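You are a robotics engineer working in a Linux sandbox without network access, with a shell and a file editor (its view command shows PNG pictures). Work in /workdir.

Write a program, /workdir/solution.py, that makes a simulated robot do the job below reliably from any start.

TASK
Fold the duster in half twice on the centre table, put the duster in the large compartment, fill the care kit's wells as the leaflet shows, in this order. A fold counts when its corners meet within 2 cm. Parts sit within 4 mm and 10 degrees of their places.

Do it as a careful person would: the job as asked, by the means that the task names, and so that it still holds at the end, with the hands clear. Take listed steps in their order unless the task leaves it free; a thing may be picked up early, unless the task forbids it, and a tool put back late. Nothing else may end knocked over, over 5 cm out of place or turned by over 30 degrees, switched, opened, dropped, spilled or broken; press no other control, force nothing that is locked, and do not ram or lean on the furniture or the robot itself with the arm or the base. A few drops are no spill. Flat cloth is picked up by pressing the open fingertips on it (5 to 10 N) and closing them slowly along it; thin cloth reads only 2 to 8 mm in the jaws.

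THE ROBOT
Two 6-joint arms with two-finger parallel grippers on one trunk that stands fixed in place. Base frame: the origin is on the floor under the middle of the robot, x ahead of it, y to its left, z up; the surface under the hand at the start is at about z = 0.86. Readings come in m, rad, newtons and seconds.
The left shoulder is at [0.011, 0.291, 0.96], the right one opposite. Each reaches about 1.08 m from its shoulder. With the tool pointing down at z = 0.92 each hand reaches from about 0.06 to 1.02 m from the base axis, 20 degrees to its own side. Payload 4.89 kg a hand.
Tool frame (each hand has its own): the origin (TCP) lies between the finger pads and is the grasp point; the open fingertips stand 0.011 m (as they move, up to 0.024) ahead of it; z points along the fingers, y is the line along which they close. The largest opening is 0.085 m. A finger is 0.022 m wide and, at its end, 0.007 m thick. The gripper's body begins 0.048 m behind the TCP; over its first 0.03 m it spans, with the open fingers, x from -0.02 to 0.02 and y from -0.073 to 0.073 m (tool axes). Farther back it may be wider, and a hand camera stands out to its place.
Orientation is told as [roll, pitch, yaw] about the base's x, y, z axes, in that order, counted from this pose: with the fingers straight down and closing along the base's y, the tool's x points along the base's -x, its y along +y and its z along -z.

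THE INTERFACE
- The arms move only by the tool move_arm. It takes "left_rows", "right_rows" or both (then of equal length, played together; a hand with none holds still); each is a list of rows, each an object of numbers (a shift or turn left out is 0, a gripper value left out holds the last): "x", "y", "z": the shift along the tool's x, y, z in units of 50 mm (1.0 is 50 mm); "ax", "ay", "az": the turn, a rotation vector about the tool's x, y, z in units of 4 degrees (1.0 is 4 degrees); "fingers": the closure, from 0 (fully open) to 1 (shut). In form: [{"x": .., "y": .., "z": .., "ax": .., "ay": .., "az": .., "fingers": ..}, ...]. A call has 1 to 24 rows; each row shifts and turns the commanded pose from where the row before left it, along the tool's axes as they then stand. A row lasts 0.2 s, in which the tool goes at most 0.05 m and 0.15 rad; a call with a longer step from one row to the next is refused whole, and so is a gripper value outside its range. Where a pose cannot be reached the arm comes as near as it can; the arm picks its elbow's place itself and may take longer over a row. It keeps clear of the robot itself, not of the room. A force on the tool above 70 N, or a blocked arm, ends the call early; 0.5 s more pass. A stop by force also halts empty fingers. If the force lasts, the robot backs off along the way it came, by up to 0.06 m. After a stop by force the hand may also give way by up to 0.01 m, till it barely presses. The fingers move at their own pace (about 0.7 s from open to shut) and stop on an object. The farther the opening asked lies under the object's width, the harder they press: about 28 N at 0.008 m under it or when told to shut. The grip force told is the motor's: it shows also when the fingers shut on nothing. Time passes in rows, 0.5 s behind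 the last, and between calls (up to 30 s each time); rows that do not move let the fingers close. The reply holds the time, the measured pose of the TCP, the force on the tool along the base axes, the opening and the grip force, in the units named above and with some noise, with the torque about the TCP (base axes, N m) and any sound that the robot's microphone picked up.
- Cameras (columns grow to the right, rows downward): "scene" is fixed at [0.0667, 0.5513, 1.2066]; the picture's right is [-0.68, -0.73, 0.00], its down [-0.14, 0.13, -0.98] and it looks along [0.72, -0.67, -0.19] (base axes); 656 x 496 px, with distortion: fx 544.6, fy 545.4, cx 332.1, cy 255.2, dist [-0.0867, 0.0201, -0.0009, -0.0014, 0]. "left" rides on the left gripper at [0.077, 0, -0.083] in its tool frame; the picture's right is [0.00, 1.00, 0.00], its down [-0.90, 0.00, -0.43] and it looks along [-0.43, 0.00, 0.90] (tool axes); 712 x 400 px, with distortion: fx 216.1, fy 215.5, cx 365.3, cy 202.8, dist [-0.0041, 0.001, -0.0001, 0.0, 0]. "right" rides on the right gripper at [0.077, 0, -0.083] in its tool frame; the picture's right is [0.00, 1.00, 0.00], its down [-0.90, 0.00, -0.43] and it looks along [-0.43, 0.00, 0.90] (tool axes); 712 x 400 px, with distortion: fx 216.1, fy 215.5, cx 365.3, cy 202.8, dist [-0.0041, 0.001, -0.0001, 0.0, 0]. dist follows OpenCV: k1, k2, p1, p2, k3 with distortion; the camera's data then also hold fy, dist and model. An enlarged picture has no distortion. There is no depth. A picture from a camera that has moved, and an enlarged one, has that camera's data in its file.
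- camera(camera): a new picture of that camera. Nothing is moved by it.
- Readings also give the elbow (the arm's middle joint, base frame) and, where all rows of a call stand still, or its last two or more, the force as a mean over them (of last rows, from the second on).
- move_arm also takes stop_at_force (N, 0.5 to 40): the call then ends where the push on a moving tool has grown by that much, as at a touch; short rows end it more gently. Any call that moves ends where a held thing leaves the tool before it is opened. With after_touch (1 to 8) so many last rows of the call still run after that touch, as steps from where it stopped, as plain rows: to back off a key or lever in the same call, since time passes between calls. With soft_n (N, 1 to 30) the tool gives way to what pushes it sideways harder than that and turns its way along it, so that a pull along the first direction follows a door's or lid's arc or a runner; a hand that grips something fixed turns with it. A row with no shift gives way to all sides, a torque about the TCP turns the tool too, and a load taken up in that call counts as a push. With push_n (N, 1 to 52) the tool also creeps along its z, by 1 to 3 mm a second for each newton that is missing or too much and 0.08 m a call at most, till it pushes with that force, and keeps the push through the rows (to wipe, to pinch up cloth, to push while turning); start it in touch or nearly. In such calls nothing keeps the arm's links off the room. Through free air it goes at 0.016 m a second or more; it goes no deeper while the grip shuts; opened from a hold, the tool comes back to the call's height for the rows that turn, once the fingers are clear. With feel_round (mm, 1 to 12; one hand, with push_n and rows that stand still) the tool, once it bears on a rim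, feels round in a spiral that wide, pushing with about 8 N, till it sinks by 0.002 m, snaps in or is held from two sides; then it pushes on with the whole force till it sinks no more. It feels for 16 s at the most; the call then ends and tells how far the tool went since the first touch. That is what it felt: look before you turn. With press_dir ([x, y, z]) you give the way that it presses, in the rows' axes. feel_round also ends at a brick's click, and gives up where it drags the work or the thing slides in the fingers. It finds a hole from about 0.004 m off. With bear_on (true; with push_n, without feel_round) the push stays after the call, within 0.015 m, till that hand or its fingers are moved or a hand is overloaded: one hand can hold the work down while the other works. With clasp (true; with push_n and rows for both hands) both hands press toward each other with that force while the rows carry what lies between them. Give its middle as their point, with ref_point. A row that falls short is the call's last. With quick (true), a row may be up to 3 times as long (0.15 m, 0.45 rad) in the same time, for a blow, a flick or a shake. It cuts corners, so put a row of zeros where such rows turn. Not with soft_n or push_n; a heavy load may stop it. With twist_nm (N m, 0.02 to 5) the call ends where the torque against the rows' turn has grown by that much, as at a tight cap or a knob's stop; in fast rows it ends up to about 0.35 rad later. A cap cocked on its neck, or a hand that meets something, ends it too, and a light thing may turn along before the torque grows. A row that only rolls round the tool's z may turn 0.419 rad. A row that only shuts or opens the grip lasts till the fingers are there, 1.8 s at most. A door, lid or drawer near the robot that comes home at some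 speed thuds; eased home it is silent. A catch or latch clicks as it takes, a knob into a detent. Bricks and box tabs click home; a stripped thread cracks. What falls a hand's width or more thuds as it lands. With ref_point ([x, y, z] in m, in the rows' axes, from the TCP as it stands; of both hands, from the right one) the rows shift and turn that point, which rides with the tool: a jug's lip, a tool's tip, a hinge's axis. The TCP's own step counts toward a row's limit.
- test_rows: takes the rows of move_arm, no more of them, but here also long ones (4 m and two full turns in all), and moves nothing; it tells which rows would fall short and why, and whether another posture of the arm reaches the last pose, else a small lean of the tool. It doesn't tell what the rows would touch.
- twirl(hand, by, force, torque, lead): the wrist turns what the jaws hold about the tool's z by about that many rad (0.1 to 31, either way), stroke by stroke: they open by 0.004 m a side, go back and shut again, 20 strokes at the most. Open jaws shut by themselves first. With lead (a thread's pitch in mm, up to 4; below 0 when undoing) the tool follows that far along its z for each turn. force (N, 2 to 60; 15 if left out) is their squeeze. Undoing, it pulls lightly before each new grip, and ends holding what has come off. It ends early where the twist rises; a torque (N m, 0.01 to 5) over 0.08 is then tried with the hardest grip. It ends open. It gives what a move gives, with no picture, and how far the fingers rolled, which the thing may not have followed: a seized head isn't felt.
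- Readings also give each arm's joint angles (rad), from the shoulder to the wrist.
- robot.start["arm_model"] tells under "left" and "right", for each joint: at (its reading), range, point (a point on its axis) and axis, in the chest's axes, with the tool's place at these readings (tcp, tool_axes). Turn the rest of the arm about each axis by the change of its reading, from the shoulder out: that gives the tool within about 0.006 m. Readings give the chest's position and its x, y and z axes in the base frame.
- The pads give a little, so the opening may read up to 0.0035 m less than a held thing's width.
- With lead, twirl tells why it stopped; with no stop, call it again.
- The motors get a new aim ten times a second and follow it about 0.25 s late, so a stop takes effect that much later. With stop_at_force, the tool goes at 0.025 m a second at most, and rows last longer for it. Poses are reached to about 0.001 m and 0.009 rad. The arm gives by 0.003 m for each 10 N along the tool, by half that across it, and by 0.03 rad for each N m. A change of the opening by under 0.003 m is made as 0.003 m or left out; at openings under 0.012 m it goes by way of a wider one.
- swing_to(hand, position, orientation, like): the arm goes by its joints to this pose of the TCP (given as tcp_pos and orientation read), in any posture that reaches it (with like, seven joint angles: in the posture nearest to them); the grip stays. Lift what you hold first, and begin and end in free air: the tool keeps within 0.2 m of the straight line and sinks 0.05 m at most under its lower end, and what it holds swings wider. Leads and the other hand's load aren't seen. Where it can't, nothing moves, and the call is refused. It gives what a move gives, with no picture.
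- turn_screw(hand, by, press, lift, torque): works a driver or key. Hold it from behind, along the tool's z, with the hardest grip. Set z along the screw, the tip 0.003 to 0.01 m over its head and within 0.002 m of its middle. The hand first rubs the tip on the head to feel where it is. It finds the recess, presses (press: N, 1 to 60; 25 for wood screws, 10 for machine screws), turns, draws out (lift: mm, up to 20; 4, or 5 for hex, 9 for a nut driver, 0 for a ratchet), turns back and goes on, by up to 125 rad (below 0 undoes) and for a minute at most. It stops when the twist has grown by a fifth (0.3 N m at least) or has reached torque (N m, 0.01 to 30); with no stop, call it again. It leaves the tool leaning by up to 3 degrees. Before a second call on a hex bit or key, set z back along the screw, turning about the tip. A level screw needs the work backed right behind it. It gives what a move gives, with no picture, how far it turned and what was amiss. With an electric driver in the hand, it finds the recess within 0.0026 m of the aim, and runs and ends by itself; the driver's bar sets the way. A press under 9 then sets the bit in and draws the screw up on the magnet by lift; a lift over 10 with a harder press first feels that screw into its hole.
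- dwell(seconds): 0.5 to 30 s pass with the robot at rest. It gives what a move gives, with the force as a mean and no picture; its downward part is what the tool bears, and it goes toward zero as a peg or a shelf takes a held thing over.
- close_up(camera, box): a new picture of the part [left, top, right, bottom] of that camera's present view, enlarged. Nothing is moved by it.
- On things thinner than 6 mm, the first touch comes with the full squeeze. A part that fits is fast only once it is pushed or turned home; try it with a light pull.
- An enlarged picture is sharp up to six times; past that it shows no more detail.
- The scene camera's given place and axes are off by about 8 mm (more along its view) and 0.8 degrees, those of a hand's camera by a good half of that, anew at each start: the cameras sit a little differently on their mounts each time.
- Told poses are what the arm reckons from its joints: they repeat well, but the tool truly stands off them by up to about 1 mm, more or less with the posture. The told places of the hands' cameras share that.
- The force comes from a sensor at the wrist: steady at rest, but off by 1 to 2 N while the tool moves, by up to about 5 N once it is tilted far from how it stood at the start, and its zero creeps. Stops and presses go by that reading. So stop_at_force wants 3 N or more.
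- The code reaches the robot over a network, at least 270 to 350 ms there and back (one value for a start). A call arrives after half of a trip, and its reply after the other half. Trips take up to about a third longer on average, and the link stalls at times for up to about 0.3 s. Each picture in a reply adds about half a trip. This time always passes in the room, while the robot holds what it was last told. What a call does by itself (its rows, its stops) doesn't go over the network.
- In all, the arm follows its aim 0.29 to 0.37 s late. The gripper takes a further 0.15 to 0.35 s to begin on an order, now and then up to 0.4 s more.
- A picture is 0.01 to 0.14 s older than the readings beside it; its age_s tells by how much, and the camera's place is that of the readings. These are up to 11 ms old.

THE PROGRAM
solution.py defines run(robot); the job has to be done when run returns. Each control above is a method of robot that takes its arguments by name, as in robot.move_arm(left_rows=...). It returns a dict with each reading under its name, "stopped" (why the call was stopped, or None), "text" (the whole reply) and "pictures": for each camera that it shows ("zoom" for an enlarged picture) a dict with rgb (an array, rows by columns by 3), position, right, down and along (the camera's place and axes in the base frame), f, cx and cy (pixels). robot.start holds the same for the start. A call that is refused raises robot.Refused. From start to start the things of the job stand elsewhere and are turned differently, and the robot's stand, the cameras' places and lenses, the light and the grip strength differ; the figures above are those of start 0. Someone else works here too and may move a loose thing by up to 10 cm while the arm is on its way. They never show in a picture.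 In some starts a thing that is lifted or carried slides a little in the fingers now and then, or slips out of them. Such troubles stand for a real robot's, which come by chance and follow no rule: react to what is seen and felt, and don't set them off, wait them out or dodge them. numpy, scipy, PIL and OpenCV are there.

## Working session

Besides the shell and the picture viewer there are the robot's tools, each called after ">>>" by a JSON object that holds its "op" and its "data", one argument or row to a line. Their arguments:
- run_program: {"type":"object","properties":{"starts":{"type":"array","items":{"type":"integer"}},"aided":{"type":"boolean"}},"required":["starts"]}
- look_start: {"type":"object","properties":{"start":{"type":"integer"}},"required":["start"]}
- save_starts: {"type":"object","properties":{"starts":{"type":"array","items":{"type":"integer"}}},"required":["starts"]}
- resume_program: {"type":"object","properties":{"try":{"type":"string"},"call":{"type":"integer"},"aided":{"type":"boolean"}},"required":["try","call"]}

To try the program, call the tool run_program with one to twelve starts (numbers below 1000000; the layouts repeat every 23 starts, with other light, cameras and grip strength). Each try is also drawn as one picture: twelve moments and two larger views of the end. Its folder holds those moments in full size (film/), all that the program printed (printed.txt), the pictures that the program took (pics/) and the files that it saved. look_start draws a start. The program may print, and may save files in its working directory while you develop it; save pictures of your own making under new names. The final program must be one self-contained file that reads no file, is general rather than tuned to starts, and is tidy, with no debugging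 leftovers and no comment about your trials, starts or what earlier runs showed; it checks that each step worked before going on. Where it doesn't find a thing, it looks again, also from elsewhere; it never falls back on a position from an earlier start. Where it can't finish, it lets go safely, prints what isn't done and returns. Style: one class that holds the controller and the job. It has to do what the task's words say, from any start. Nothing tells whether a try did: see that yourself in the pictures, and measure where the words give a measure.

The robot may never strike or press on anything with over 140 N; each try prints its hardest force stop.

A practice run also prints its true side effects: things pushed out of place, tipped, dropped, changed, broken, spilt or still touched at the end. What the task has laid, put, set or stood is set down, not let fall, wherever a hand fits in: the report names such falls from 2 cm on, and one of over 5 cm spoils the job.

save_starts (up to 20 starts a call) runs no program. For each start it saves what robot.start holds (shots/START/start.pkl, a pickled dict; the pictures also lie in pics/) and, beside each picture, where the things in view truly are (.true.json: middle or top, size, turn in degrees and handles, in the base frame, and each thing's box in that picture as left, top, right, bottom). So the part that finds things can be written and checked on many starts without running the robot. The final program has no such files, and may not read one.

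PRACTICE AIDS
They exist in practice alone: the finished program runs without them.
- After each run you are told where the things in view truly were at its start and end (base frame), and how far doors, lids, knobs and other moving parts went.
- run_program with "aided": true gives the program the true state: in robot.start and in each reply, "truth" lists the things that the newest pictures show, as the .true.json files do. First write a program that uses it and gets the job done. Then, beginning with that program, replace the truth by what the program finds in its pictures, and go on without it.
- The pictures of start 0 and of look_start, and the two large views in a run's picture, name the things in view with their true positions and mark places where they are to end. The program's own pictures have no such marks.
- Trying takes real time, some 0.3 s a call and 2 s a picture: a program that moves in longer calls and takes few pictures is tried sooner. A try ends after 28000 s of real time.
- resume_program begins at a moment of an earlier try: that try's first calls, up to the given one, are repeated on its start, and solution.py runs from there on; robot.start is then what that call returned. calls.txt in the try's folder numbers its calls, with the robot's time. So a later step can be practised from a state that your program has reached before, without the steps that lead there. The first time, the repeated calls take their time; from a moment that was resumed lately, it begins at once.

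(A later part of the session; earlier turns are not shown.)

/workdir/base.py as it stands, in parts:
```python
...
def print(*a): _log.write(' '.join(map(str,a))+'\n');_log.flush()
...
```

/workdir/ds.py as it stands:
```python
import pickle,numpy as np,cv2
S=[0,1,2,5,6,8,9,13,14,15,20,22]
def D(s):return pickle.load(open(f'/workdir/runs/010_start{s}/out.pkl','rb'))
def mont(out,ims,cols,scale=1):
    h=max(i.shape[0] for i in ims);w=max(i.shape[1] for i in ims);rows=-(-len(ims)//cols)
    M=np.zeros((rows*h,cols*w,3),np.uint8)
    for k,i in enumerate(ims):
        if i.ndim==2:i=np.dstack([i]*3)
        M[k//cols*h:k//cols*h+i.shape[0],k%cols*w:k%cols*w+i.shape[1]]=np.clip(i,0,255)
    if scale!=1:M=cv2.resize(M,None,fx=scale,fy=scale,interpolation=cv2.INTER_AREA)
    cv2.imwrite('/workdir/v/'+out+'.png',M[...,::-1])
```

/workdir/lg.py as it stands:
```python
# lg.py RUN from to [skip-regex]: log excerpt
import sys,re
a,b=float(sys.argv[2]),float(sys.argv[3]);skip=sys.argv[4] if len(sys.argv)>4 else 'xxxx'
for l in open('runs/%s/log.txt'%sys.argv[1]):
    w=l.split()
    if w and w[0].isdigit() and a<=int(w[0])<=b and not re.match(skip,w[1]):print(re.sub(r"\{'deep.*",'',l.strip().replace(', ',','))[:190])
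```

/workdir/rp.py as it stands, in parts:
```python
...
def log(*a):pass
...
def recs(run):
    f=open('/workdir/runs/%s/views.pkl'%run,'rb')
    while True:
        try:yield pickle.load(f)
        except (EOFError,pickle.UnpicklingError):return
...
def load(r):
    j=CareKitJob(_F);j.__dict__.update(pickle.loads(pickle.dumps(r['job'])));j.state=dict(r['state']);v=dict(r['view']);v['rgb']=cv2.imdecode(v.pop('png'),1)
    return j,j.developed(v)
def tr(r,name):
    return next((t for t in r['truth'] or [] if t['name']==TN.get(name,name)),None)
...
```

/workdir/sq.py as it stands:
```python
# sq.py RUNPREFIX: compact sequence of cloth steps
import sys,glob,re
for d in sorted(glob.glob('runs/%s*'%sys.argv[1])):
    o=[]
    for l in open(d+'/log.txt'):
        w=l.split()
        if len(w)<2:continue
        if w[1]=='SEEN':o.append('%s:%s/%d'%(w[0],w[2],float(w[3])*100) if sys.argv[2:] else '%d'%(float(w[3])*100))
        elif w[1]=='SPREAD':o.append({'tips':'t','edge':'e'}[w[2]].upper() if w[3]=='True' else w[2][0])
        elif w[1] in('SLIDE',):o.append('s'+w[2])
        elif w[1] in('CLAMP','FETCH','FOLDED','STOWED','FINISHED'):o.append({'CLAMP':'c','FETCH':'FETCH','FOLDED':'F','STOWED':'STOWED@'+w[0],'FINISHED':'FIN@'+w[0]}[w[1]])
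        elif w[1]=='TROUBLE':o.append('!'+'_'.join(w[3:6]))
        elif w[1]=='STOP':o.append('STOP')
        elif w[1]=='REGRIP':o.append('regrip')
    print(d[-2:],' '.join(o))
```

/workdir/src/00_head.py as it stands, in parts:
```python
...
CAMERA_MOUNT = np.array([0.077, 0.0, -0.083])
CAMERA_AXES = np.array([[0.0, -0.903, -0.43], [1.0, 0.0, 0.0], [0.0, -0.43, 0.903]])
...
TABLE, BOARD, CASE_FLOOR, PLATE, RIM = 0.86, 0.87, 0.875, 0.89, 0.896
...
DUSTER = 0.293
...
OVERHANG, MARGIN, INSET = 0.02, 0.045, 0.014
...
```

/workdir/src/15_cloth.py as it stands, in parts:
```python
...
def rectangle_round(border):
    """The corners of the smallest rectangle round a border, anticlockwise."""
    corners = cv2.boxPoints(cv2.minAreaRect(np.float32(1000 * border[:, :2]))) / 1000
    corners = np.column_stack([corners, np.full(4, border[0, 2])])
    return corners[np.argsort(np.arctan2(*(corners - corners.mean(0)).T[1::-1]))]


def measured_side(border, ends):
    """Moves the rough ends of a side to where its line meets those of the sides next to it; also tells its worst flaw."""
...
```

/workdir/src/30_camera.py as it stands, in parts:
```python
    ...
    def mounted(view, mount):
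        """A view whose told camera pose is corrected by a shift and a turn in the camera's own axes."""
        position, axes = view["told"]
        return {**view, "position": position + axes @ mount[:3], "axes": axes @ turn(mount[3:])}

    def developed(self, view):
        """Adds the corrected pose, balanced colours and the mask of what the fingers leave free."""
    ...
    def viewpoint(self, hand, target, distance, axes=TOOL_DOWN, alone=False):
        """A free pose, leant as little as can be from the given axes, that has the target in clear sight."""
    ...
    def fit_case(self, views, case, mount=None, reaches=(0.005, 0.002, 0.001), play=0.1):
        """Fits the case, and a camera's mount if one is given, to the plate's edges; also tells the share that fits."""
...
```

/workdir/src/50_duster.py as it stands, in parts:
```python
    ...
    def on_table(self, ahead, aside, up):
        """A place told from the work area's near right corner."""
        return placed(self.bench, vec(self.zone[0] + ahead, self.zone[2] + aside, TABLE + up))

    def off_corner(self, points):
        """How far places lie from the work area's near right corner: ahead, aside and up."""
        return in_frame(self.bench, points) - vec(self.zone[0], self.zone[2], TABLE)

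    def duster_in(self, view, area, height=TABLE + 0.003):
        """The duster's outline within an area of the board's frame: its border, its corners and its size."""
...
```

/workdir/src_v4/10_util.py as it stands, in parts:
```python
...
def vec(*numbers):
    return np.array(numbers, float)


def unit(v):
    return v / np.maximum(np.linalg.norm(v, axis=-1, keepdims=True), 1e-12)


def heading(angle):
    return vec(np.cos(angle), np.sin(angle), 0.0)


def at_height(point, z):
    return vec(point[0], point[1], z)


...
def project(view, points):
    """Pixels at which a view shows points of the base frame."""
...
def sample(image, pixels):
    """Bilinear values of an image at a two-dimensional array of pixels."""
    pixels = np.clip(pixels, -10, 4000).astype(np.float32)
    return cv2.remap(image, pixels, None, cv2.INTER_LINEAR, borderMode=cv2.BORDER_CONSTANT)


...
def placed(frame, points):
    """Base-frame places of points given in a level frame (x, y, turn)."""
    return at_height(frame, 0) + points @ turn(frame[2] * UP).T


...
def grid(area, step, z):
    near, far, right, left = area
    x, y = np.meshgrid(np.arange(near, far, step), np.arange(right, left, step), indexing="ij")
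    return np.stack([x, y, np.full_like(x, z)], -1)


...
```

```bash
cd /workdir && cat > t14.py <<'EOF'
from rp import *
import sys
for d in sorted(glob.glob('runs/027_*'))+sorted(glob.glob('runs/02[4-6]_*')):
    run=d[5:]
    R=[]
    for r in recs(run):
        R.append(r)
        if len(R)>=6:break
    if len(R)<6 or R[1]['by'][1]!='find_case':continue
    j,wide=load(R[0]);c=R[1]['job']['case']
    views=[load(r)[1] for r in R[1:6]]
    v,f=j.fit_case(views,c,np.zeros(6),(0.007,0.003,0.001,0.001))
    t=[t for t in R[0]['truth'] if t['name']=='care kit case'][0]['centre']
    print(run,np.round((c-vec(t[0],t[1],0))*1000).astype(int),np.round((v-np.r_[t[0],t[1],np.zeros(7)])*1000).astype(int),round(f,2))
    if run=='027_start66':
        for x in views:
            a,f=j.fit_case([x],c,None,(0.008,0.004,0.002,0.001));print('   ',np.round((a-vec(t[0],t[1],0))*1000),f)
        mont('a',[x['rgb'] for x in [wide]+views],3,0.6)
EOF
python3 t14.py
```

```text
027_start46 [-3  3  8] [  1   0  -9   0   1  -1  -6 -12  10] 0.96
027_start47 [ -9   2 -10] [ 1  1 -6  2  6 -6 -6 -5 -5] 0.96
027_start48 [ 2  2 -4] [ 2  0 -8 -3  0  5  6 -6  3] 0.97
027_start50 [ 0  0 -1] [-1  0  3 -3  0  2  0  8 -1] 0.96
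027_start55 [ 2 -1  5] [ 0  0  8  0 -1 -4 -3  6 -6] 0.96
027_start56 [-6 -1  0] [  1   0 -10   2   8  -3   1   1  11] 0.96
027_start57 [ 1 -1 -2] [ 0  0 -8  2  1 -9  6  1  5] 0.96
027_start59 [-4 -6  0] [  2   0 -17   6   9  -5   8  -4  16] 0.96
027_start60 [ 1 -4 -9] [ 1  0 -9  2  1  7  5  2  2] 0.97
027_start65 [-3  5  2] [-1  0  2 -6  4 -3  4  2  1] 0.97
027_start66 [7 8 6] [  8   4 -53   0  -5   1  -3 -38  48] 0.71
    [ 11.   8. -14.] 0.17261904761904762
    [ 1. 12.  6.] 1.0
    [7. 9. 5.] 0.7321428571428571
    [ 7.  1. 10.] 0.36607142857142855
    [6. 9. 6.] 0.9761904761904762
027_start68 [ 2 -2  2] [  1  -1 -10   1   1   1   8  -5   9] 0.96
```

```bash
cd /workdir && cat > t14.py <<'EOF'
from rp import *
import sys
for d in sorted(glob.glob('runs/027_*')):
    run=d[5:]
    R=[]
    for r in recs(run):
        R.append(r)
        if len(R)>=14:break
    j,wide=load(R[0]);c=R[1]['job']['case']
    views=[load(r)[1] for r in R[1:6]]
    sv=[load(r)[1] for r in R if 'survey' in r['by']][:3]
    t=[t for t in R[0]['truth'] if t['name']=='care kit case'][0]['centre'];T=np.r_[t[0],t[1],np.zeros(7)]
    order=[views[k] for k in (4,2,1,3,0)]
    v=np.r_[c,np.zeros(6)];t0=time.time()
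    for n in range(1,6):
        v,f=j.fit_case(order[:n],v[:3],v[3:],(0.006,0.003))
    v,f=j.fit_case(order,v[:3],v[3:],(0.002,0.001))
    print(run[-2:],np.round((v-T)*1000).astype(int),round(f,2),round(time.time()-t0,1),end=' | ')
    v2,f=j.fit_case(order+[wide],v[:3],v[3:],(0.003,0.001,.001));print(np.round((v2-T)*1000).astype(int)[[2,8]],round(f,2),end=' | ')
    v2,f=j.fit_case(order+sv,v[:3],v[3:],(0.003,0.001,.001));print(np.round((v2-T)*1000).astype(int),round(f,2))
EOF
python3 t14.py
```

```text
46 [  1   0 -10   0   1  -1  -6 -12  10] 0.96 0.3 | [-1  3] 0.97 | [ 0  0  0  0  1 -1 -5 -7  3] 0.96
47 [ 1  1 -6  2  6 -6 -6 -6 -5] 0.96 0.3 | [-1 -9] 0.96 | [ 1  1 -2  1  7 -6 -5 -3 -8] 0.96
48 [ 2  0 -8 -3  0  5  6 -7  3] 0.97 0.2 | [ 3 -6] 0.98 | [ 1  0  0 -3  0  5  6 -3 -4] 0.98
50 [-1  0  3 -3  0  2  0  9 -1] 0.96 0.2 | [ 3 -1] 0.97 | [ 0  0  0 -3  0  2  0  7  2] 0.97
55 [  0 -52  17 -53   1  -3   4  13 -13] 0.47 0.3 | [ 13 -12] 0.54 | [  1 -52  -1 -52   0  -4   1   6   3] 0.55
56 [  1   0 -10   2   8  -3   1   1  11] 0.96 0.2 | [-1  3] 0.97 | [ 0  0  0  2  8 -3  2  5  2] 0.97
57 [  3 -48  20 -47   3  -5   0  14 -20] 0.51 0.3 | [  7 -13] 0.6 | [  4 -48   2 -46   2  -6  -2   5  -4] 0.59
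59 [  2   0 -17   6   9  -5   8  -4  16] 0.96 0.2 | [0 1] 0.97 | [ 0  0  1  6  9 -5  9  4  0] 0.97
60 [ 1  0 -9  2  1  7  5  2  2] 0.97 0.2 | [ 2 -8] 0.98 | [ 0  0  0  1  0  6  4  7 -6] 0.98
65 [-1  0  2 -6  4 -3  4  2  1] 0.97 0.2 | [ 5 -2] 0.97 | [-1  0  1 -6  4 -3  3  2  2] 0.97
66 [  1   1  -5  -6  -5   0   4 -10   8] 0.96 0.4 | [4 1] 0.97 | [ 1  1  2 -6 -5  0  4 -6  3] 0.97
68 [  -4 -234   28 -234    1   -1    8   10  -25] 0.79 0.4 | [ 27 -28] 0.72 | [  -2 -236    6 -235    2    0   12    3   -4] 0.75
```

```bash
cd /workdir && cat > t14.py <<'EOF'
from rp import *
import sys
rng=np.random.default_rng(0);res=[]
for d in sorted(glob.glob('runs/027_*')):
    run=d[5:]
    R=[]
    for r in recs(run):
        R.append(r)
        if len(R)>=6:break
    j,wide=load(R[0]);c=R[1]['job']['case']
    views=[load(r)[1] for r in R[1:6]]
    t=[t for t in R[0]['truth'] if t['name']=='care kit case'][0]['centre'];T=np.r_[t[0],t[1],np.zeros(7)]
    order=[wide]+[views[k] for k in (4,2,1,3,0)]
    v=np.r_[c,np.zeros(6)]
    for n in (4,6):v,f=j.fit_case(order[:n],v[:3],v[3:],(0.007,0.003,.001))
    print(run[-2:],np.round((v-T)*1000).astype(int),round(f,2))
    true=[j.mounted(x,v[3:]) for x in order]
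    for k in range(8):
        m=np.r_[rng.normal(0,.006,3),rng.normal(0,.01,3)]
        vs=[]
        for x in true:
            y=j.mounted({**x,'told':(x['position'],x['axes'])},m);vs.append({**y,'told':(y['position'],y['axes'])})
        p=vs[0];q=true[0]
        pm=placed(v[:3],vec(0,-.1,PLATE));ray=p['axes']@(q['axes'].T@(pm-q['position']));hit=p['position']+ray*(PLATE-p['position'][2])/ray[2]
        c=j.fit_case([p],v[:3]+at_height(hit-pm,0))[0]
        a=j.fit_case(vs[1:],c,np.zeros(6),(0.007,0.003,0.001,0.001))[1]
        w=np.r_[c,np.zeros(6)]
        for n in (4,6):w,b=j.fit_case(vs[:n],w[:3],w[3:],(0.007,0.003,.001))
        w=np.r_[c,np.zeros(6)]
        for n in (4,6,6):w,b2=j.fit_case(vs[:n],w[:3],w[3:],(0.009,.005,0.003,.001))
        w,b3=j.fit_case(vs,c,np.zeros(6),(.014,0.01,0.007,0.003,0.001,0.001))
        res.append((a,b,b2,b3))
print((np.array(res)>.9).mean(0),(np.array(res)[:,[1,3]].max(1)>.9).mean())
EOF
python3 t14.py
```

```text
46 [ 0  0 -1  0  1 -1 -6 -7  3] 0.97
47 [ 0  1 -1  2  6 -6 -7 -3 -9] 0.96
48 [ 0  0  3 -3  0  5  6 -2 -6] 0.98
50 [-1  0  3 -3  0  2  0  9 -1] 0.97
55 [ 1  0  0  1 -1 -4 -3  3  1] 0.96
56 [ 0  0 -1  1  8 -3  1  4  3] 0.97
57 [-1  0  2  1  1 -9  6  6 -4] 0.97
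59 [ 0  0  0  6  8 -5  8  4  1] 0.97
60 [ 0  0  2  1  0  7  5  7 -8] 0.98
65 [-1  0  5 -6  4 -3  3  3 -2] 0.97
66 [ 0  1  4 -6 -5  0  4 -5  1] 0.97
68 [ 0 -1  1  0  1  1  8  1  1] 0.97
[0.51041667 0.90625    0.96875    0.98958333] 0.9895833333333334
```

```bash
cd /workdir && python3 sq.py 027 | cut -c1-420; cat t12.py; cat t8.py | head -40
```

```text
46 20 t STOP !duster_slipped,_or 22 t !duster_slipped,_or 30 t 67 e 90 s0 81 e 88 s0 86 e 87 s0 85 e 87 s0 85 e 87 s0 85 s0 82 e 87 s0 86 c F 52 s1 52 c F 27 s2 26 c STOWED@910 61 FETCH 27 t 71 s0 71 t 52 E 100 s0 100 c F 52 s1 52 c F 26 s2 26 c STOWED@1309 56 FETCH 33 t !duster_slipped,_or 34 e 51 t 79 s0 80 c F 51 s1 51 c F 27 s2 27 c STOWED@1698
47 20 t 90 s0 95 s0 91 e 100 s0 98 E 100 s0 98 c 101 s0 93 s0 74 t 62 e 100 s0 86 e 101 s0 75 e 96 E 92 s0 89 t 62 E 97 s0 94 t 85 t 79 e 82 e 84 e 83 e 91 e 83 e 91 e 83 e 79 e 83 e 78 e 83 e 78 e 90 e
48 19 t 59 E 90 s0 88 c F 52 s1 52 c F 27 s2 26 c STOWED@432 FIN@884
50 18 t 43 e 47 e 85 s0 68 e 89 s0 73 e 88 s0 82 E 100 s0 100 c F 52 s1 52 c F 27 s2 27 c STOWED@747 !way_to_move FIN@1313
55 20 t 61 E 101 s0 99 c F 52 s1 51 c F 27 s2 26 c STOWED@541 STOP !arm_was_stopped: STOP STOP !arm_was_stopped: FIN@1185
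56 21 t 57 E 101 s0 99 c F 52 s1 52 c F 26 s2 26 c STOWED@458 FIN@886
57 23 t 41 e 87 s0 91 e 96 s0 96 c F 51 s1 52 c F 27 s2 26 c STOWED@517 STOP FIN@933
59 STOP !arm_was_stopped: 22 t 72 e 82 s0 88 c F 52 s1 52 c F 27 s2 26 c STOWED@691 56 FETCH 56 FETCH 28 t 50 E 90 s0 89 s0 85 s0 81 s0 77 e 89 s0 87 s0 84 s0 78 s0 74 s0 69 s0 63 e 89 s0 88 s0 84 s0 80 s0 76 s0 71 s0 66 s0 60 e 89 s0 87 s0 83 s0 79 s0 75 s0 73 s0 67 s0 62 E 90 s0 88 s0 86 s0 82 s0 78 s0
60 20 t 67 e 74 s0 97 c F 51 s1 51 c F 26 s2 26 c STOWED@462 FIN@970
65 21 t 53 E 97 s0 96 c F 52 s1 51 c F 26 s2 26 c STOWED@508 FIN@1038
66 22 t 57 E 90 s0 89 c F 52 s1 52 c F 27 s2 27 c STOWED@860 regrip regrip
68 19 t 38 e 93 s0 81 s0 67 E 98 s0 97 c F 51 s1 51 c F 26 s2 26 c STOWED@554 FIN@980
from rp import *
ims=[]
for run in sorted(glob.glob('runs/027_*')):
    for r in recs(run[5:]):
        if 'lies_stowed' in r['by']:
            j,v=load(r);middle = placed(j.case, vec(0, (COMPARTMENT_AREA[2] + COMPARTMENT_AREA[3]) / 2, CASE_FLOOR));x, y, _ = in_frame(j.bench, middle)
            d=j.duster_in(v, widened((x, x, y, y), 0.15), CASE_FLOOR + 0.008)
            ims.append(text(paint(j,d,tr(r,'duster')['own_corners']),run[-2:]))
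            c=d['colours'];print(run[-2:],np.round(np.median(c[130:170,130:170],(0,1)),2),np.round(np.median(c[130:170,56:66],(0,1)),2),np.round(np.median(c[232:242,130:170],(0,1)),2))
mont('a',ims,5,1.)
# cloth planner test on true layouts with the kinematic stand-in
from t6 import *
import solution
def square(j,x,y,a,b):
    C=[j.on_table(x+p,y+q,.003) for p,q in((0,0),(a,0),(a,b),(0,b))]
    border=np.vstack([np.linspace(C[i],C[(i+1)%4],int(np.linalg.norm(C[i]-C[(i+1)%4])*1000),endpoint=False) for i in range(4)])
    cs=corners_of(border)
    for c in cs:c['mark']=c['square']
    return {'border':border,'corners':cs,'area':a*b,'inner':np.mean(C,0)[None],'whole':True}
solution.log=lambda *a:print(' ',*[np.round(x,2) if isinstance(x,(float,np.ndarray)) else x for x in a[:4] if x is not P],end='') if a[0] in('CLAMP','STOW','leans','FETCH') else 0
CareKitJob.cloth_err=CareKitJob.side_err=lambda *a:''
def note(s,t):
    if t in('down',):print('',t,np.round([np.degrees(np.arccos(-s.pose(h)[1][2,2])) for h in HANDS]),end='')
CareKitJob.note=note;CareKitJob.holding=lambda s:[h for h in HANDS if s.width(h)<.01];CareKitJob.look_for_case=lambda s:0
CareKitJob.trailing_side=lambda s,a:(np.array([s.on_table(a,y,.003) for y in s.off_corner(s.tips())[:,1]+vec(-INSET,INSET)]),0.)
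_p=CareKitJob.play;gap=[1,1,1]
def p(s,paths,*a,**k):
    if len(paths)==2:gap[0]=min(gap[0],s.arms_apart(paths['right'],paths['left'],.0).min())
    for h,x in paths.items():
        c,r=s.balls(h,*x,0.,fingers=False);gap[1]=min(gap[1],(s.distance(c)-r).min());gap[2]=min(gap[2],s.skeleton(h,*x)['stretch'].min())
    return _p(s,paths,*a,**k)
CareKitJob.play=p
def G():print(' gap %.3f %.3f st %.2f %.1fs'%(*gap,time.time()-t0));gap[:]=1,1,1;j.rest(*HANDS)
for s in map(int,sys.argv[1:]):
    j=world(s);print(s,j.case);t0=time.time();j.zone=(-.229,.204,.222,.69);j.fixtures['dispenser']=[box_on(j.bench,(-.03,.5,.685,1.2),TABLE,TABLE+.21)];j.fixtures['table']=[box_on(j.bench,(-.229,1,-2,2),0,TABLE)]
    j.parts={n:p for n,p in j.parts.items() if p['foot'][1]-j.case[1]<.157};D=DUSTER
    try:
        if os.environ.get('ALL'):
            j.spread(square(j,.03,.045,D,D));G();j.fetch(square(j,.15,-.24,.15,.15));G()
        for f,(a,b),(c,d) in((0,(D,D),(D,D)),(1,(D/2,D),(D,D/2)),(2,(D/2,D/2),(D/2,D/2))):
            q=square(j,.025,.045,a,b);j.slide(q,j.side_to_hold(q,f),f);j.rest(*HANDS)
            q=square(j,-.02,.045,c,d);e=j.side_to_hold(q,f);assert j.juts_out(e);(j.fold if f<2 else j.stow)(e);G()
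    except Trouble as e:print('  TROUBLE',e)
```

```bash
cd /workdir && cat sv.py; python3 lg.py 027_start47 1130 1700 'side|pinched' | cut -c1-150 | head -26; python3 sv.py 027_start47 1130 1600
```

```text
# sv.py RUN first last [cols scale]: see_duster views with outline -> v/a.png
from rp import *
ims=[];a,b=float(sys.argv[2]),float(sys.argv[3])
L=[l.split() for l in open('runs/%s/log.txt'%sys.argv[1])]
for r in recs(sys.argv[1]):
    if 'see_duster' in r['by'] and a<=r['t']<=b:
        j,v=load(r);near,far,right,left=j.zone;d=j.duster_in(v,(near-.05,far-.07,right-.04,left-.04))
        if d is None:continue
        nx=next((w for w in L if len(w)>2 and w[1] in('SPREAD','SLIDE','CLAMP','FETCH') and int(w[0])>=r['t']-1),['','',''])
        im=paint(j,d,tr(r,'duster')['own_corners']);cv2.line(im,(0,50),(20,50),(255,255,255),2)
        ims.append(text(im,'%d %s %s'%(r['t'],nx[1][:3],nx[2])))
mont('a',ims,int(sys.argv[4]) if sys.argv[4:] else 6,float(sys.argv[5]) if sys.argv[5:] else .6)
1132 SEEN 0 0.82 0.8 (40,56,8) (39,286,9) (277,294,8) (303,49,26) | tips (-199,-415,286) (148,263,361) w [85.2,84.8] 0/0
1132 SPREAD edge False 0.229 0.124 (-1,-1) c0:20 c1:28 span 218 0.0
1179 SEEN 0 0.84 0.81 (334,80,14) (261,295,3) (55,321,1) (56,74,16) | tips (-198,-416,285) (147,264,360) w [85.2,85.2] 0/0
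1179 SPREAD edge False 0.241 0.124 (1,-1) c2:22 c3:8 span 222 0.0
1228 SEEN 0 0.83 0.81 (36,68,5) (37,299,11) (280,301,5) (309,59,26) | tips (-195,-416,285) (147,262,361) w [85.2,84.8] 0/0
1228 SPREAD edge False 0.222 0.124 (1,-1) c0:21 c1:28 span 223 0.0
1277 SEEN 0 0.91 0.88 (332,78,5) (325,310,7) (38,302,1) (60,54,16) | tips (-198,-415,288) (148,261,361) w [85.2,85.2] 0/0
1277 SPREAD edge False 0.211 0.124 (1,-1) c2:21 c3:9 span 223 0.0
1321 SEEN 0 0.83 0.81 (39,56,5) (35,286,13) (275,297,10) (296,58,26) | tips (-201,-414,284) (147,263,362) w [85.2,84.8] 0/0
1321 SPREAD edge False 0.204 0.124 (1,-1) c0:22 c1:27 span 223 0.0
1366 SEEN 0 0.91 0.89 (331,77,5) (327,311,10) (38,306,1) (57,62,14) | tips (-198,-416,286) (148,264,361) w [85.2,85.2] 0/0
1366 SPREAD edge False 0.236 0.124 (1,-1) c2:21 c3:7 span 224 0.0
1413 SEEN 0 0.83 0.82 (44,49,5) (34,280,12) (275,298,8) (299,57,18) | tips (-196,-416,287) (147,264,361) w [85.2,85.2] 0/0
1413 SPREAD edge False 0.209 0.124 (1,-1) c0:23 c1:27 span 224 0.0
1461 SEEN 0 0.79 0.77 (283,77,21) (268,307,7) (54,321,1) (60,74,9) | tips (-197,-416,285) (148,263,362) w [85.2,85.2] 0/0
1461 SPREAD edge False 0.231 0.124 (1,-1) c2:22 c3:7 span 224 0.0
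1502 SEEN 0 0.83 0.81 (50,43,5) (37,273,14) (275,298,7) (303,57,17) | tips (-201,-414,285) (149,263,361) w [84.8,85.2] 0/0
1502 SPREAD edge False 0.184 0.124 (1,-1) c0:22 c1:27 span 222 0.0
1548 SEEN 0 0.78 0.78 (283,78,21) (261,305,9) (48,311,1) (62,64,8) | tips (-197,-415,287) (150,264,361) w [84.8,85.2] 0/0
1548 SPREAD edge False 0.236 0.124 (1,-1) c2:22 c3:8 span 223 0.0
1594 SEEN 0 0.83 0.8 (52,42,4) (37,273,14) (279,294,13) (289,57,18) | tips (-199,-413,287) (148,263,361) w [84.8,84.8] 0/0
1594 SPREAD edge False 0.202 0.124 (1,-1) c0:22 c1:27 span 224 0.0
1642 SEEN 0 0.78 0.77 (283,75,23) (268,303,11) (54,316,1) (59,68,8) | tips (-197,-415,289) (149,265,361) w [85.2,85.2] 0/0
1642 SPREAD edge False 0.243 0.124 (1,-1) c2:22 c3:8 span 225 0.0
1691 SEEN 0 0.90 0.88 (39,57,4) (38,288,15) (316,297,23) (326,56,9) | tips (-197,-414,288) (150,264,361) w [85.2,85.2] 0/0
1691 SPREAD edge False 0.21 0.124 (1,-1) c0:22 c1:26 span 225 0.0
```

View /workdir/v/a.png

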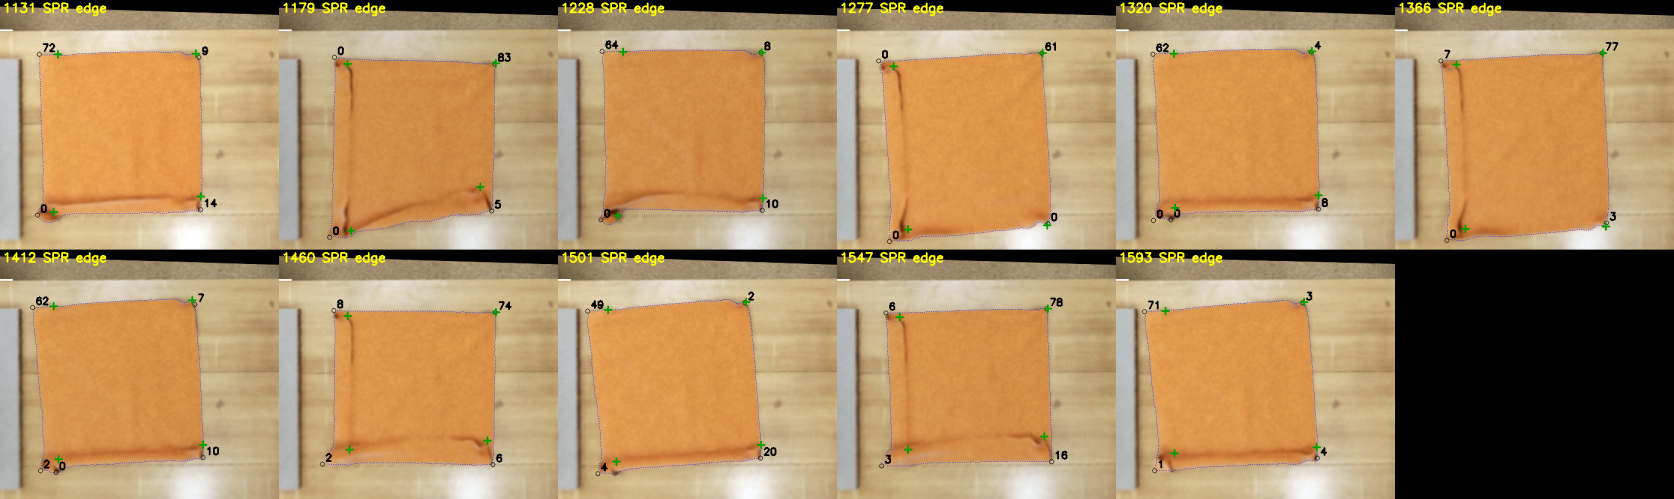

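```bash
cd /workdir && cat > t15.py <<'EOF'
from rp import *
out=[]
for run in sorted(glob.glob('runs/027_*')):
    L=[l.split() for l in open(run+'/log.txt')]
    for r in recs(run[5:]):
        if 'see_duster' not in r['by']:continue
        prev=[w for w in L if len(w)>2 and w[1] in('SPREAD','SLIDE','CLAMP','FETCH','FOLDED') and int(w[0])<r['t']-3]
        if not prev or prev[-1][1] not in('SPREAD',):continue
        j,v=load(r);near,far,right,left=j.zone;d=j.duster_in(v,(near-.05,far,right-.04,left))
        if d is None or d['area']<.66*DUSTER**2:continue
        box=rectangle_round(d['border']);sides=np.stack([box,np.roll(box,1,0)],1);lf=heading(j.bench[2]+np.pi/2)
        e=max(sides,key=lambda e:unit(e[1]-e[0])@lf);e,flaw=measured_side(d['border'],e)
        C=np.array(tr(r,'duster')['own_corners']);err=[np.linalg.norm((C-x)[:,:2],axis=1).min()*1000 for x in e]
        o=j.off_corner(e)*1000
        out.append((round(flaw*1000,1),'%s %4d a%2d short%4d ang%5.2f ahead %3d %3d aside %3d err %2d %2d'%(run[-2:],r['t'],d['area']/DUSTER**2*100,(DUSTER-np.linalg.norm(e[1]-e[0]))*1000,np.arccos(unit(e[1]-e[0])@lf),o[0,0],o[1,0],o[0,1],*err)))
for f,s in sorted(out):print(f,s)
EOF
python3 t15.py
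```

```text
1.8 47 1547 a78 short  25 ang 0.02 ahead  55  49 aside  42 err 22  1
1.8 55  362 a100 short   0 ang 0.01 ahead  30  33 aside  42 err  1  1
2.1 47 1366 a91 short  25 ang 0.04 ahead  50  39 aside  38 err 24  1
2.2 47 1642 a78 short  25 ang 0.00 ahead  52  54 aside  46 err 22  1
2.3 47 1179 a83 short  26 ang 0.03 ahead  47  56 aside  54 err 21  1
2.4 47 1460 a78 short  25 ang 0.01 ahead  51  55 aside  53 err 22  1
2.7 47 1090 a79 short  32 ang 0.07 ahead  49  66 aside   2 err 25  4
2.9 56  274 a100 short  -1 ang 0.00 ahead  32  30 aside  35 err  1  2
3.0 47 1277 a90 short  25 ang 0.05 ahead  52  37 aside  34 err 21  0
3.1 66  668 a89 short  -2 ang 0.07 ahead  49  28 aside  16 err  4  4
3.3 46  411 a90 short  25 ang 0.02 ahead  24  29 aside  12 err 29  1
3.3 59 1421 a89 short  -4 ang 0.05 ahead  64  49 aside  39 err  0  1
3.4 48  252 a89 short  -1 ang 0.04 ahead  41  29 aside  24 err  5  6
3.4 59  894 a90 short  -1 ang 0.06 ahead  48  31 aside  42 err  0  1
3.5 59 1127 a89 short  -2 ang 0.09 ahead  78  51 aside  15 err  0  1
3.6 59  504 a81 short  -2 ang 0.01 ahead  75  72 aside  39 err  1  0
3.6 59  997 a88 short  -2 ang 0.03 ahead  63  54 aside  43 err  0  0
3.6 59 1276 a89 short  -3 ang 0.09 ahead  79  52 aside   8 err  0  1
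3.6 65  323 a96 short   0 ang 0.03 ahead  33  26 aside  22 err  3  2
3.7 46 1518 a79 short  -1 ang 0.17 ahead 120  71 aside   3 err  2  3
3.7 60  277 a74 short  -3 ang 0.15 ahead 124  79 aside  11 err  5  3
4.1 68  283 a92 short   5 ang 0.05 ahead  43  29 aside -36 err  8  2
4.3 46  476 a87 short   5 ang 0.04 ahead  57  45 aside  32 err  2  6
4.3 46  597 a86 short   6 ang 0.00 ahead  58  56 aside  46 err  1  7
4.3 47  405 a100 short  -1 ang 0.01 ahead  28  24 aside   6 err  1  3
4.3 68  371 a98 short  -2 ang 0.04 ahead  31  18 aside  38 err  2  6
4.4 46 1131 a99 short  -1 ang 0.02 ahead  33  26 aside  31 err  1  3
4.7 50  560 a100 short  -4 ang 0.02 ahead  31  26 aside  37 err  1  4
4.8 46  658 a86 short   6 ang 0.01 ahead  60  57 aside  41 err  1  7
4.9 46  732 a86 short   6 ang 0.01 ahead  58  55 aside  43 err  1  8
4.9 57  277 a87 short   0 ang 0.23 ahead  80  14 aside   9 err  4  6
5.0 47  858 a91 short  -3 ang 0.03 ahead  50  40 aside   7 err  4  1
5.1 46  366 a67 short  52 ang 0.19 ahead 143  96 aside  32 err 51  0
5.1 50  494 a88 short  33 ang 0.03 ahead  29  21 aside  41 err  2 38
5.1 57  332 a96 short   0 ang 0.04 ahead  37  26 aside   4 err  2  4
5.2 47  331 a90 short   0 ang 0.07 ahead  37  58 aside  31 err  4  4
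5.2 47  469 a100 short  -2 ang 0.05 ahead  44  28 aside   3 err  2  3
5.3 59  459 a71 short  46 ang 0.19 ahead  29  76 aside  50 err 38  3
5.4 46  534 a87 short   5 ang 0.04 ahead  60  47 aside  37 err  2  7
5.6 50  425 a88 short  34 ang 0.03 ahead  29  21 aside  37 err  2 38
6.2 50  363 a84 short  48 ang 0.04 ahead  30  20 aside  39 err  2 51
6.6 47 1228 a82 short  25 ang 0.00 ahead  35  34 aside  35 err 32  5
7.5 47 1320 a83 short  23 ang 0.03 ahead  39  31 aside  21 err 33  6
7.7 47  968 a97 short  -6 ang 0.06 ahead  37  21 aside  33 err 13  4
8.0 47 1412 a83 short  22 ang 0.06 ahead  46  30 aside  14 err 34  5
8.4 47 1131 a82 short  25 ang 0.03 ahead  42  35 aside  25 err 30  7
8.9 47 1593 a82 short  22 ang 0.08 ahead  53  31 aside   7 err 34  6
9.2 47  740 a101 short  -5 ang 0.07 ahead  50  28 aside   1 err  7  7
9.5 47  674 a99 short  -1 ang 0.10 ahead  53  24 aside  14 err  7  7
9.8 47 1501 a83 short  22 ang 0.08 ahead  52  30 aside   7 err 35  7
9.8 47 1690 a90 short  23 ang 0.03 ahead  39  30 aside  22 err 34  7
10.6 47  808 a96 short  -7 ang 0.07 ahead  11  32 aside -18 err  9  8
13.2 46 1020 a71 short  72 ang 0.02 ahead  34  38 aside  29 err  3 86
13.4 47 1038 a84 short  27 ang 0.06 ahead  30  46 aside  -6 err 29 12
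inf 60  235 a66 short  23 ang 0.06 ahead  63  47 aside   6 err 86 11
```

```bash
cd /workdir && cat t13.py; cat > t16.py <<'EOF'
from rp import *
out=[]
for run in sorted(glob.glob('runs/027_*')):
    L=[l.split() for l in open(run+'/log.txt')]
    for r in recs(run[5:]):
        if 'see_duster' not in r['by']:continue
        prev=[w for w in L if len(w)>2 and w[1] in('SPREAD','SLIDE','CLAMP','FETCH','FOLDED') and int(w[0])<r['t']-3]
        if not prev or prev[-1][1]!='SLIDE' or prev[-2][1]=='SLIDE':continue
        f=int(prev[-1][2])
        if f==0 and abs(float(prev[-1][3]))>.35:continue
        j,v=load(r);near,far,right,left=j.zone;d=j.duster_in(v,(near-.05,far,right-.04,left))
        w=DUSTER/(2 if f else 1);plan=np.array([j.on_table(-OVERHANG,y,.003) for y in(MARGIN,MARGIN+w)])
        e,flaw=measured_side(d['border'],plan)
        C=j.off_corner(np.array(tr(r,'duster')['own_corners']))*1000;C=C[C[:,0]<20];C=C[np.argsort(C[:,1])]
        o=j.off_corner(e)*1000
        out.append('f%d %s %s flaw%3.0f seen %s true %s'%(f,run[-2:],' '.join(prev[-1][3:6]),flaw*1000,o[:,:2].round().astype(int).tolist(),str(C.round().astype(int).tolist()).replace(' ','')))
for s in sorted(out):print(s.replace(', ',','))
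EOF
python3 t16.py
```

```text
import sys,glob,re,numpy as np
for d in sorted(glob.glob('runs/%s*'%sys.argv[1])):
    L=[l for l in open(d+'/log.txt')];o=[];prev=None
    C=lambda l:np.array(re.findall(r'\((-?\d+),(-?\d+),(-?\d+)\)',l)[:4],int)
    for i,l in enumerate(L):
        w=l.split()
        if len(w)<3:continue
        if w[1]=='SEEN':
            c=C(l)
            if prev is not None and prev[1][:,0].min()>3:
                k=np.argsort(c[:,0])[:2];k=k[np.argsort(c[k,1])];o.append('%s:'%w[0]+' '.join('%d,%d'%(c[j,0],c[j,2]) for j in k))
            prev=None;last=c
        if w[1]=='SLIDE' and w[2]=='0' and abs(float(w[3]))<.5:prev=(w,last)
        if w[1]=='clamped' and o and float(w[2])>.7:
            c=C(l);k=np.argsort(c[:,0])[:2];k=k[np.argsort(c[k,1])];o[-1]+=' C[%s]'%' '.join('%d,%d'%(c[j,0],c[j,2]) for j in k)
    print(d[-2:],' | '.join(o))
f0 46 -0.005 [-80.5,-2.2] flaw 10 seen [[-14,45],[-18,331]] true [[-14,47,-14],[-18,337,14]]
f0 46 -0.01 [-80.0,0.9] flaw  9 seen [[-14,45],[-17,331]] true [[-14,46,-10],[-17,337,15]]
f0 46 -0.011 [-82.0,2.5] flaw  9 seen [[-14,45],[-19,331]] true [[-14,47,-13],[-20,336,15]]
f0 46 -0.023 [-52.6,11.4] flaw  4 seen [[-23,46],[-18,341]] true [[-23,48,-3],[-14,342,2]]
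f0 46 -0.043 [-74.6,10.0] flaw 10 seen [[-14,46],[-19,333]] true [[-14,49,-14],[-20,338,13]]
f0 46 -0.044 [-76.8,4.8] flaw 10 seen [[-14,46],[-19,331]] true [[-14,49,-15],[-19,336,14]]
f0 46 -0.169 [-118.1,31.7] flaw  2 seen [[-20,45],[-18,337]] true [[-20,44,2],[-20,336,1]]
f0 47 -0.013 [-49.4,38.0] flaw  6 seen [[-15,43],[-21,339]] true [[-18,46,-12],[-20,338,6]]
f0 47 -0.034 [-68.8,34.8] flaw  4 seen [[-18,47],[-17,341]] true [[-18,50,-6],[-21,339,-4]]
f0 47 -0.055 [-52.3,8.3] flaw  9 seen [[-19,45],[-10,343]] true [[-19,57,1],[-6,344,-15]]
f0 47 -0.055 [-59.7,38.4] flaw  4 seen [[-15,45],[-19,342]] true [[-17,48,-9],[-18,342,6]]
f0 47 0.071 [-70.9,19.1] flaw  6 seen [[-12,47],[-19,338]] true [[-17,49,-20],[-18,339,6]]
f0 48 -0.039 [-58.4,17.7] flaw  4 seen [[-17,46],[-17,339]] true [[-15,46,-8],[-11,339,5]]
f0 50 -0.017 [-52.0,6.4] flaw  5 seen [[-20,44],[-21,342]] true [[-22,44,-7],[-18,340,0]]
f0 55 0.009 [-54.9,3.3] flaw  4 seen [[-17,43],[-19,338]] true [[-16,43,-8],[-17,339,2]]
f0 56 -0.004 [-54.5,9.4] flaw  3 seen [[-16,44],[-19,340]] true [[-17,44,-6],[-17,338,0]]
f0 57 -0.036 [-55.0,37.9] flaw  8 seen [[-15,43],[-21,336]] true [[-16,46,-12],[-22,334,2]]
f0 57 -0.229 [-68.8,23.8] flaw  7 seen [[-14,43],[-21,335]] true [[-11,42,-9],[-24,334,0]]
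f0 59 -0.008 [-96.9,5.4] flaw  4 seen [[-18,46],[-21,341]] true [[-19,46,-3],[-22,341,-1]]
f0 59 -0.031 [-82.3,-1.0] flaw  5 seen [[-7,43],[-24,338]] true [[-10,44,-15],[-23,338,-5]]
f0 59 -0.049 [-80.0,2.4] flaw  6 seen [[-6,43],[-22,338]] true [[-10,45,-16],[-21,339,-2]]
f0 59 -0.06 [-62.8,-1.4] flaw  6 seen [[-7,44],[-21,338]] true [[-9,45,-13],[-20,339,-3]]
f0 59 -0.092 [-88.5,30.3] flaw  6 seen [[-7,42],[-22,338]] true [[-11,45,-15],[-21,339,-1]]
f0 59 -0.093 [-87.7,23.2] flaw  6 seen [[-7,43],[-22,338]] true [[-10,45,-14],[-21,339,-1]]
f0 60 -0.152 [-124.6,24.3] flaw  3 seen [[-20,45],[-20,341]] true [[-18,47,4],[-20,339,-3]]
f0 65 -0.026 [-52.9,21.1] flaw  3 seen [[-17,46],[-19,337]] true [[-18,45,-8],[-16,336,3]]
f0 66 -0.071 [-61.5,24.2] flaw  6 seen [[-19,47],[-20,340]] true [[-17,47,-10],[-14,341,6]]
f0 68 -0.043 [-47.8,3.1] flaw  3 seen [[-15,45],[-19,341]] true [[-17,43,-8],[-17,334,12]]
f1 46 1.5 [38.6,-69.8] flaw  6 seen [[-19,44],[-19,194]] true [[-22,48,-5],[-20,49,0]]
f1 46 1.6 [37.8,-75.2] flaw  4 seen [[-18,43],[-21,192]] true [[-21,48,1],[-18,51,4]]
f1 46 1.6 [41.9,-86.8] flaw  4 seen [[-20,46],[-19,195]] true [[-13,46,4],[-21,49,3]]
f1 48 1.5 [42.8,-67.0] flaw  4 seen [[-21,38],[-16,188]] true [[-18,42,-5],[-18,45,3]]
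f1 50 1.6 [36.8,-79.1] flaw  2 seen [[-19,46],[-15,196]] true [[-19,48,8],[-17,50,9]]
f1 55 1.5 [43.1,-72.1] flaw  5 seen [[-20,44],[-20,193]] true [[-18,46,-7],[-19,51,4]]
f1 56 1.5 [42.5,-70.8] flaw  5 seen [[-18,45],[-18,196]] true [[-18,47,-5],[-16,51,2]]
f1 57 1.6 [34.0,-72.1] flaw  2 seen [[-19,44],[-16,195]] true [[-21,47,5],[-18,48,3]]
f1 59 1.6 [37.9,-78.0] flaw  4 seen [[-16,46],[-16,196]] true [[-13,47,-8],[-18,49,3]]
f1 60 1.6 [36.3,-72.5] flaw  6 seen [[-23,46],[-19,197]] true [[-18,48,-6],[-20,50,3]]
f1 65 1.489 [38.0,-64.2] flaw  4 seen [[-21,48],[-20,197]] true [[-21,52,3],[-23,53,-2]]
f1 66 1.5 [46.8,-71.1] flaw  6 seen [[-20,42],[-24,191]] true [[-14,43,-3],[-19,58,2]]
f1 68 1.5 [35.2,-76.8] flaw  4 seen [[-18,47],[-19,196]] true [[-18,49,-3],[-14,49,15]]
f2 46 0.011 [-33.5,3.4] flaw  4 seen [[-21,44],[-21,196]] true [[-15,45,-3],[-20,48,8],[-15,49,1],[-19,53,9]]
f2 46 0.012 [-35.5,2.2] flaw  5 seen [[-22,45],[-22,197]] true [[-21,48,1],[-21,51,-1],[-24,52,1],[-22,52,4]]
f2 46 0.015 [-32.4,1.5] flaw  4 seen [[-19,44],[-20,195]] true [[-18,44,-1],[-15,46,8],[-21,48,9],[-22,50,1]]
f2 48 -0.1 [-32.6,13.7] flaw  2 seen [[-20,44],[-21,196]] true [[-19,49,-6],[-16,49,4],[-20,50,1],[-15,52,9]]
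f2 50 -0.075 [-38.9,11.3] flaw  3 seen [[-21,44],[-21,197]] true [[-18,46,-7],[-22,47,8],[-19,50,9],[-19,51,-3]]
f2 55 0.058 [-26.6,6.3] flaw  3 seen [[-21,47],[-20,198]] true [[-18,49,-5],[-20,51,2],[-20,51,0],[-18,54,6]]
f2 56 -0.023 [-36.0,-0.8] flaw  3 seen [[-20,45],[-20,197]] true [[-20,47,-2],[-19,47,-6],[-20,48,-1],[-18,52,4]]
f2 57 -0.081 [-44.1,19.1] flaw  2 seen [[-20,45],[-21,198]] true [[-14,47,-9],[-21,49,7],[-17,50,6],[-16,51,-8]]
f2 59 0.036 [-39.6,-6.3] flaw  4 seen [[-23,45],[-20,197]] true [[-16,46,-10],[-24,48,6],[-20,48,-5],[-21,51,-6]]
f2 60 -0.123 [-41.1,15.9] flaw  4 seen [[-20,46],[-21,198]] true [[-15,49,-11],[-17,50,-1],[-18,51,7],[-20,53,-5]]
f2 65 -0.041 [-33.2,14.0] flaw  2 seen [[-22,45],[-20,196]] true [[-17,46,-3],[-20,47,6],[-18,48,2],[-15,49,9]]
f2 66 0.016 [-34.4,-13.5] flaw  8 seen [[-22,44],[-22,201]] true [[-15,46,-6],[-21,53,3],[-19,56,4],[-20,70,8]]
f2 68 -0.056 [-36.0,7.7] flaw  1 seen [[-21,43],[-22,193]] true [[-18,42,-5],[-21,46,6],[-17,46,16],[-17,48,-3]]
```

```bash
cd /workdir && python3 lg.py 027_start47 465 545 | cut -c1-170; for s in 55 57 50; do grep -h -B3 -A2 'STOP\|TROUBLE' runs/027_start$s/log.txt | sed 's/, /,/g' | cut -c1-200; echo; done
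```

```text
469 SEEN 0 1.00 0.98 (45,5,1) (32,297,9) (321,314,12) (329,45,14) | tips (-197,-417,283) (149,263,361) w [85.2,84.8] 0/0
469 side 0 5.2 -2.4 true-seen [[[0,2,1]],[[3,-1,9]]]
469 SLIDE 0 -0.055 [-59.7,38.4]
484 SEEN 0 0.98 0.97 (-17,48,-9) (-18,342,6) (271,341,11) (264,71,15) | tips (-197,-416,287) (151,263,360) w [85.2,84.8] 0/0
484 side 0 4.3 -3.5 true-seen [[[-2,2,-9]],[[2,0,6]]]
484 CLAMP 0.148 (1,-1) [0.93,0.93]
494 under 0.97 (-15,50,16) (-12,340,19) (271,341,11) (264,71,15) | tips (16,60,23) (17,327,21) w [55.9,55.9] 0/0
497 clamped 0.96 (-19,51,14) (-20,339,15) (268,343,10) (262,69,15) | tips (-4,60,4) (-4,328,3) w [2.0,2.7] 23/8
511 out 0.92 (277,42,46) (281,335,45) (16,337,1) (27,55,1) | tips (281,59,36) (282,323,26) w [2.0,2.0] 23/7
514 apex 0.57 (159,48,138) (162,337,138) (14,337,1) (27,55,1) | tips (163,59,122) (163,326,118) w [2.0,2.0] 22/7
514 trailing 14.4 0.918 [24.5,8.3] true-seen [[[3,13,1]],[[6,0,1]]]
529 SEEN 0 1.01 1.0 (334,48,1) (328,340,1) (34,338,1) (47,55,1) | tips (-197,-416,287) (147,262,360) w [85.2,85.2] 0/0
529 side 0 4.3 -4.6 true-seen [[[3,-1,1]],[[-1,-1,1]]]
529 SLIDE 0 1.6 [-133.9,-75.7]
 691 sight 0.967 [-0.276,0.277]
 691 sits polish 1 0.618 0.977 [-0.075,-0.317,-0.0] 1.0
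 694 approach slide True 0.169 lean 0.0 True 0.373 0.001 err [1.9,0.5,0.0] tilt 0/0
 708 STOP stopped in row 2 (right hand): the held thing left the tool; the commanded pose is now the measured one [] [(0.576,0.0),(0.528,0.19)]
 708 TROUBLE the arm was stopped: stopped in row 2 (right hand): the held thing left the tool; the commanded pose is now the measured one
 716 spot 0.594 [0.78,-0.27,0.0]
 724 sits fret oil 2 0.475 1.7 [1.204,0.563,0.007] 1.0
--
 936 sight 0.921 [0.198,-0.008]
 936 inhand pin tube err [1.0,-0.1,0.0] tilt 1/0
 945 lower [0.2,0.2,11.8] [1.1,-2.5,-0.6]
 952 STOP stopped in row 3 (right hand): it sank and bears again,or is held from two sides; the commanded pose is now the measured one [] [(0.62,-0.11),(0.528,0.19)]
 952 feel [0.3,-1.6,-0.1]
 953 lower [0.3,-1.6,-0.2] [1.3,-1.3,0.1]
 960 sight 0.883 [-0.09,-0.027]
 960 sits pin tube 1 0.739 0.676 [0.678,-0.618,0.0] 1.0
 965 approach wax pot False 0.415 lean 0.785 True 0.992 0.001 err [0.4,-0.3,0.0] tilt 90/90
 981 STOP stopped in row 9 (right hand): the held thing left the tool; the commanded pose is now the measured one [] [(0.611,0.9),(0.528,0.19)]
 981 TROUBLE the arm was stopped: stopped in row 9 (right hand): the held thing left the tool; the commanded pose is now the measured one
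 990 spot 0.645 [0.78,-0.27,0.0]
 999 sits fret oil 2 0.468 1.7 [1.8,-1.0,0.0] 1.0

 693 sight 0.911 [0.906,-0.068]
 693 inhand slide err [0.7,0.0,-0.3] tilt 0/0
 702 lower [0.3,-1.1,13.7] [-0.8,-0.9,0.8]
 708 STOP stopped in row 3 (right hand): it sank and bears again,or is held from two sides; the commanded pose is now the measured one [] [(0.71,-0.03),(0.526,0.2)]
 708 feel [0.571,1.487,-0.199]
 709 lower [0.571,1.487,-0.199] [-1.0,-1.2,-0.2]

1026 lower [0.497,0.458,-0.2] [-0.5,-0.8,1.2]
1033 sight 0.868 [0.107,0.288]
1033 sits brush 1 0.417 1.182 [-2.0,0.7,-0.0] 1.0
1033 TROUBLE no way to move the lube stick
1042 spot 0.644 [0.778,-0.12,0.0]
1051 sits fret oil 2 0.359 1.8 [1.7,-1.8,0.0] 1.0
```

```bash
cd /workdir && cat > t17.py <<'EOF'
from rp import *
for run in ('027_start46','027_start47','027_start48','027_start50','027_start57','027_start60','027_start65'):
    r=next(r for r in recs(run) if 'see_duster' in r['by']);j,v=load(r);s=''
    for ah,dist in((.18,.48),(.16,.48),(.16,.52),(.14,.52)):
        p,a=j.viewpoint('left',j.on_table(ah,.2,0),dist,alone=True)
        w=j.developed({'hand':'left','rgb':np.zeros((400,712,3),np.uint8),'told':(p+a@CAMERA_MOUNT,a@CAMERA_AXES),'focal':vec(216,216),'centre':vec(365,203),'dist':np.zeros(5),'tool':(p,a),'opening':.085})
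        near,far,right,left=j.zone;c=grid((near-.15,near+.55,right+.0,right+.36),.002,TABLE)
        ok=(sample(w['free'],project(w,placed(j.bench,c)))>.99).all(1);x=c[ok,0,0]-near
        s+=' | %4d %3d lean %.1f'%(x.min()*1000,x.max()*1000,np.arccos(-a[2,2]))
    print(run[-2:],np.round(j.case[:2],2),s)
EOF
python3 t17.py
```

```text
46 [ 0.78 -0.22]  |  -31 412 lean 0.1 |  -53 548 lean 0.0 |  -69 548 lean 0.1 |  -93 548 lean 0.0
47 [ 0.88 -0.17]  |  -25 548 lean 0.2 |  -49 548 lean 0.1 |  -63 548 lean 0.2 |  -83 548 lean 0.2
48 [ 0.83 -0.27]  |  -37 548 lean 0.1 |  -59 548 lean 0.1 |  -71 548 lean 0.2 |  -97 548 lean 0.1
50 [ 0.78 -0.12]  |  -35 548 lean 0.0 |  -55 548 lean 0.0 |  -75 548 lean 0.0 |  -95 548 lean 0.0
57 [ 0.83 -0.32]  |  -29 548 lean 0.2 |  -53 548 lean 0.1 |  -67 548 lean 0.2 |  -87 548 lean 0.2
60 [ 0.83 -0.12]  |  -33 548 lean 0.1 |  -53 548 lean 0.1 |  -71 548 lean 0.1 |  -91 548 lean 0.1
65 [ 0.88 -0.22]  |  -33 462 lean 0.2 |  -53 442 lean 0.2 |  -71 548 lean 0.2 |  -91 548 lean 0.2
```

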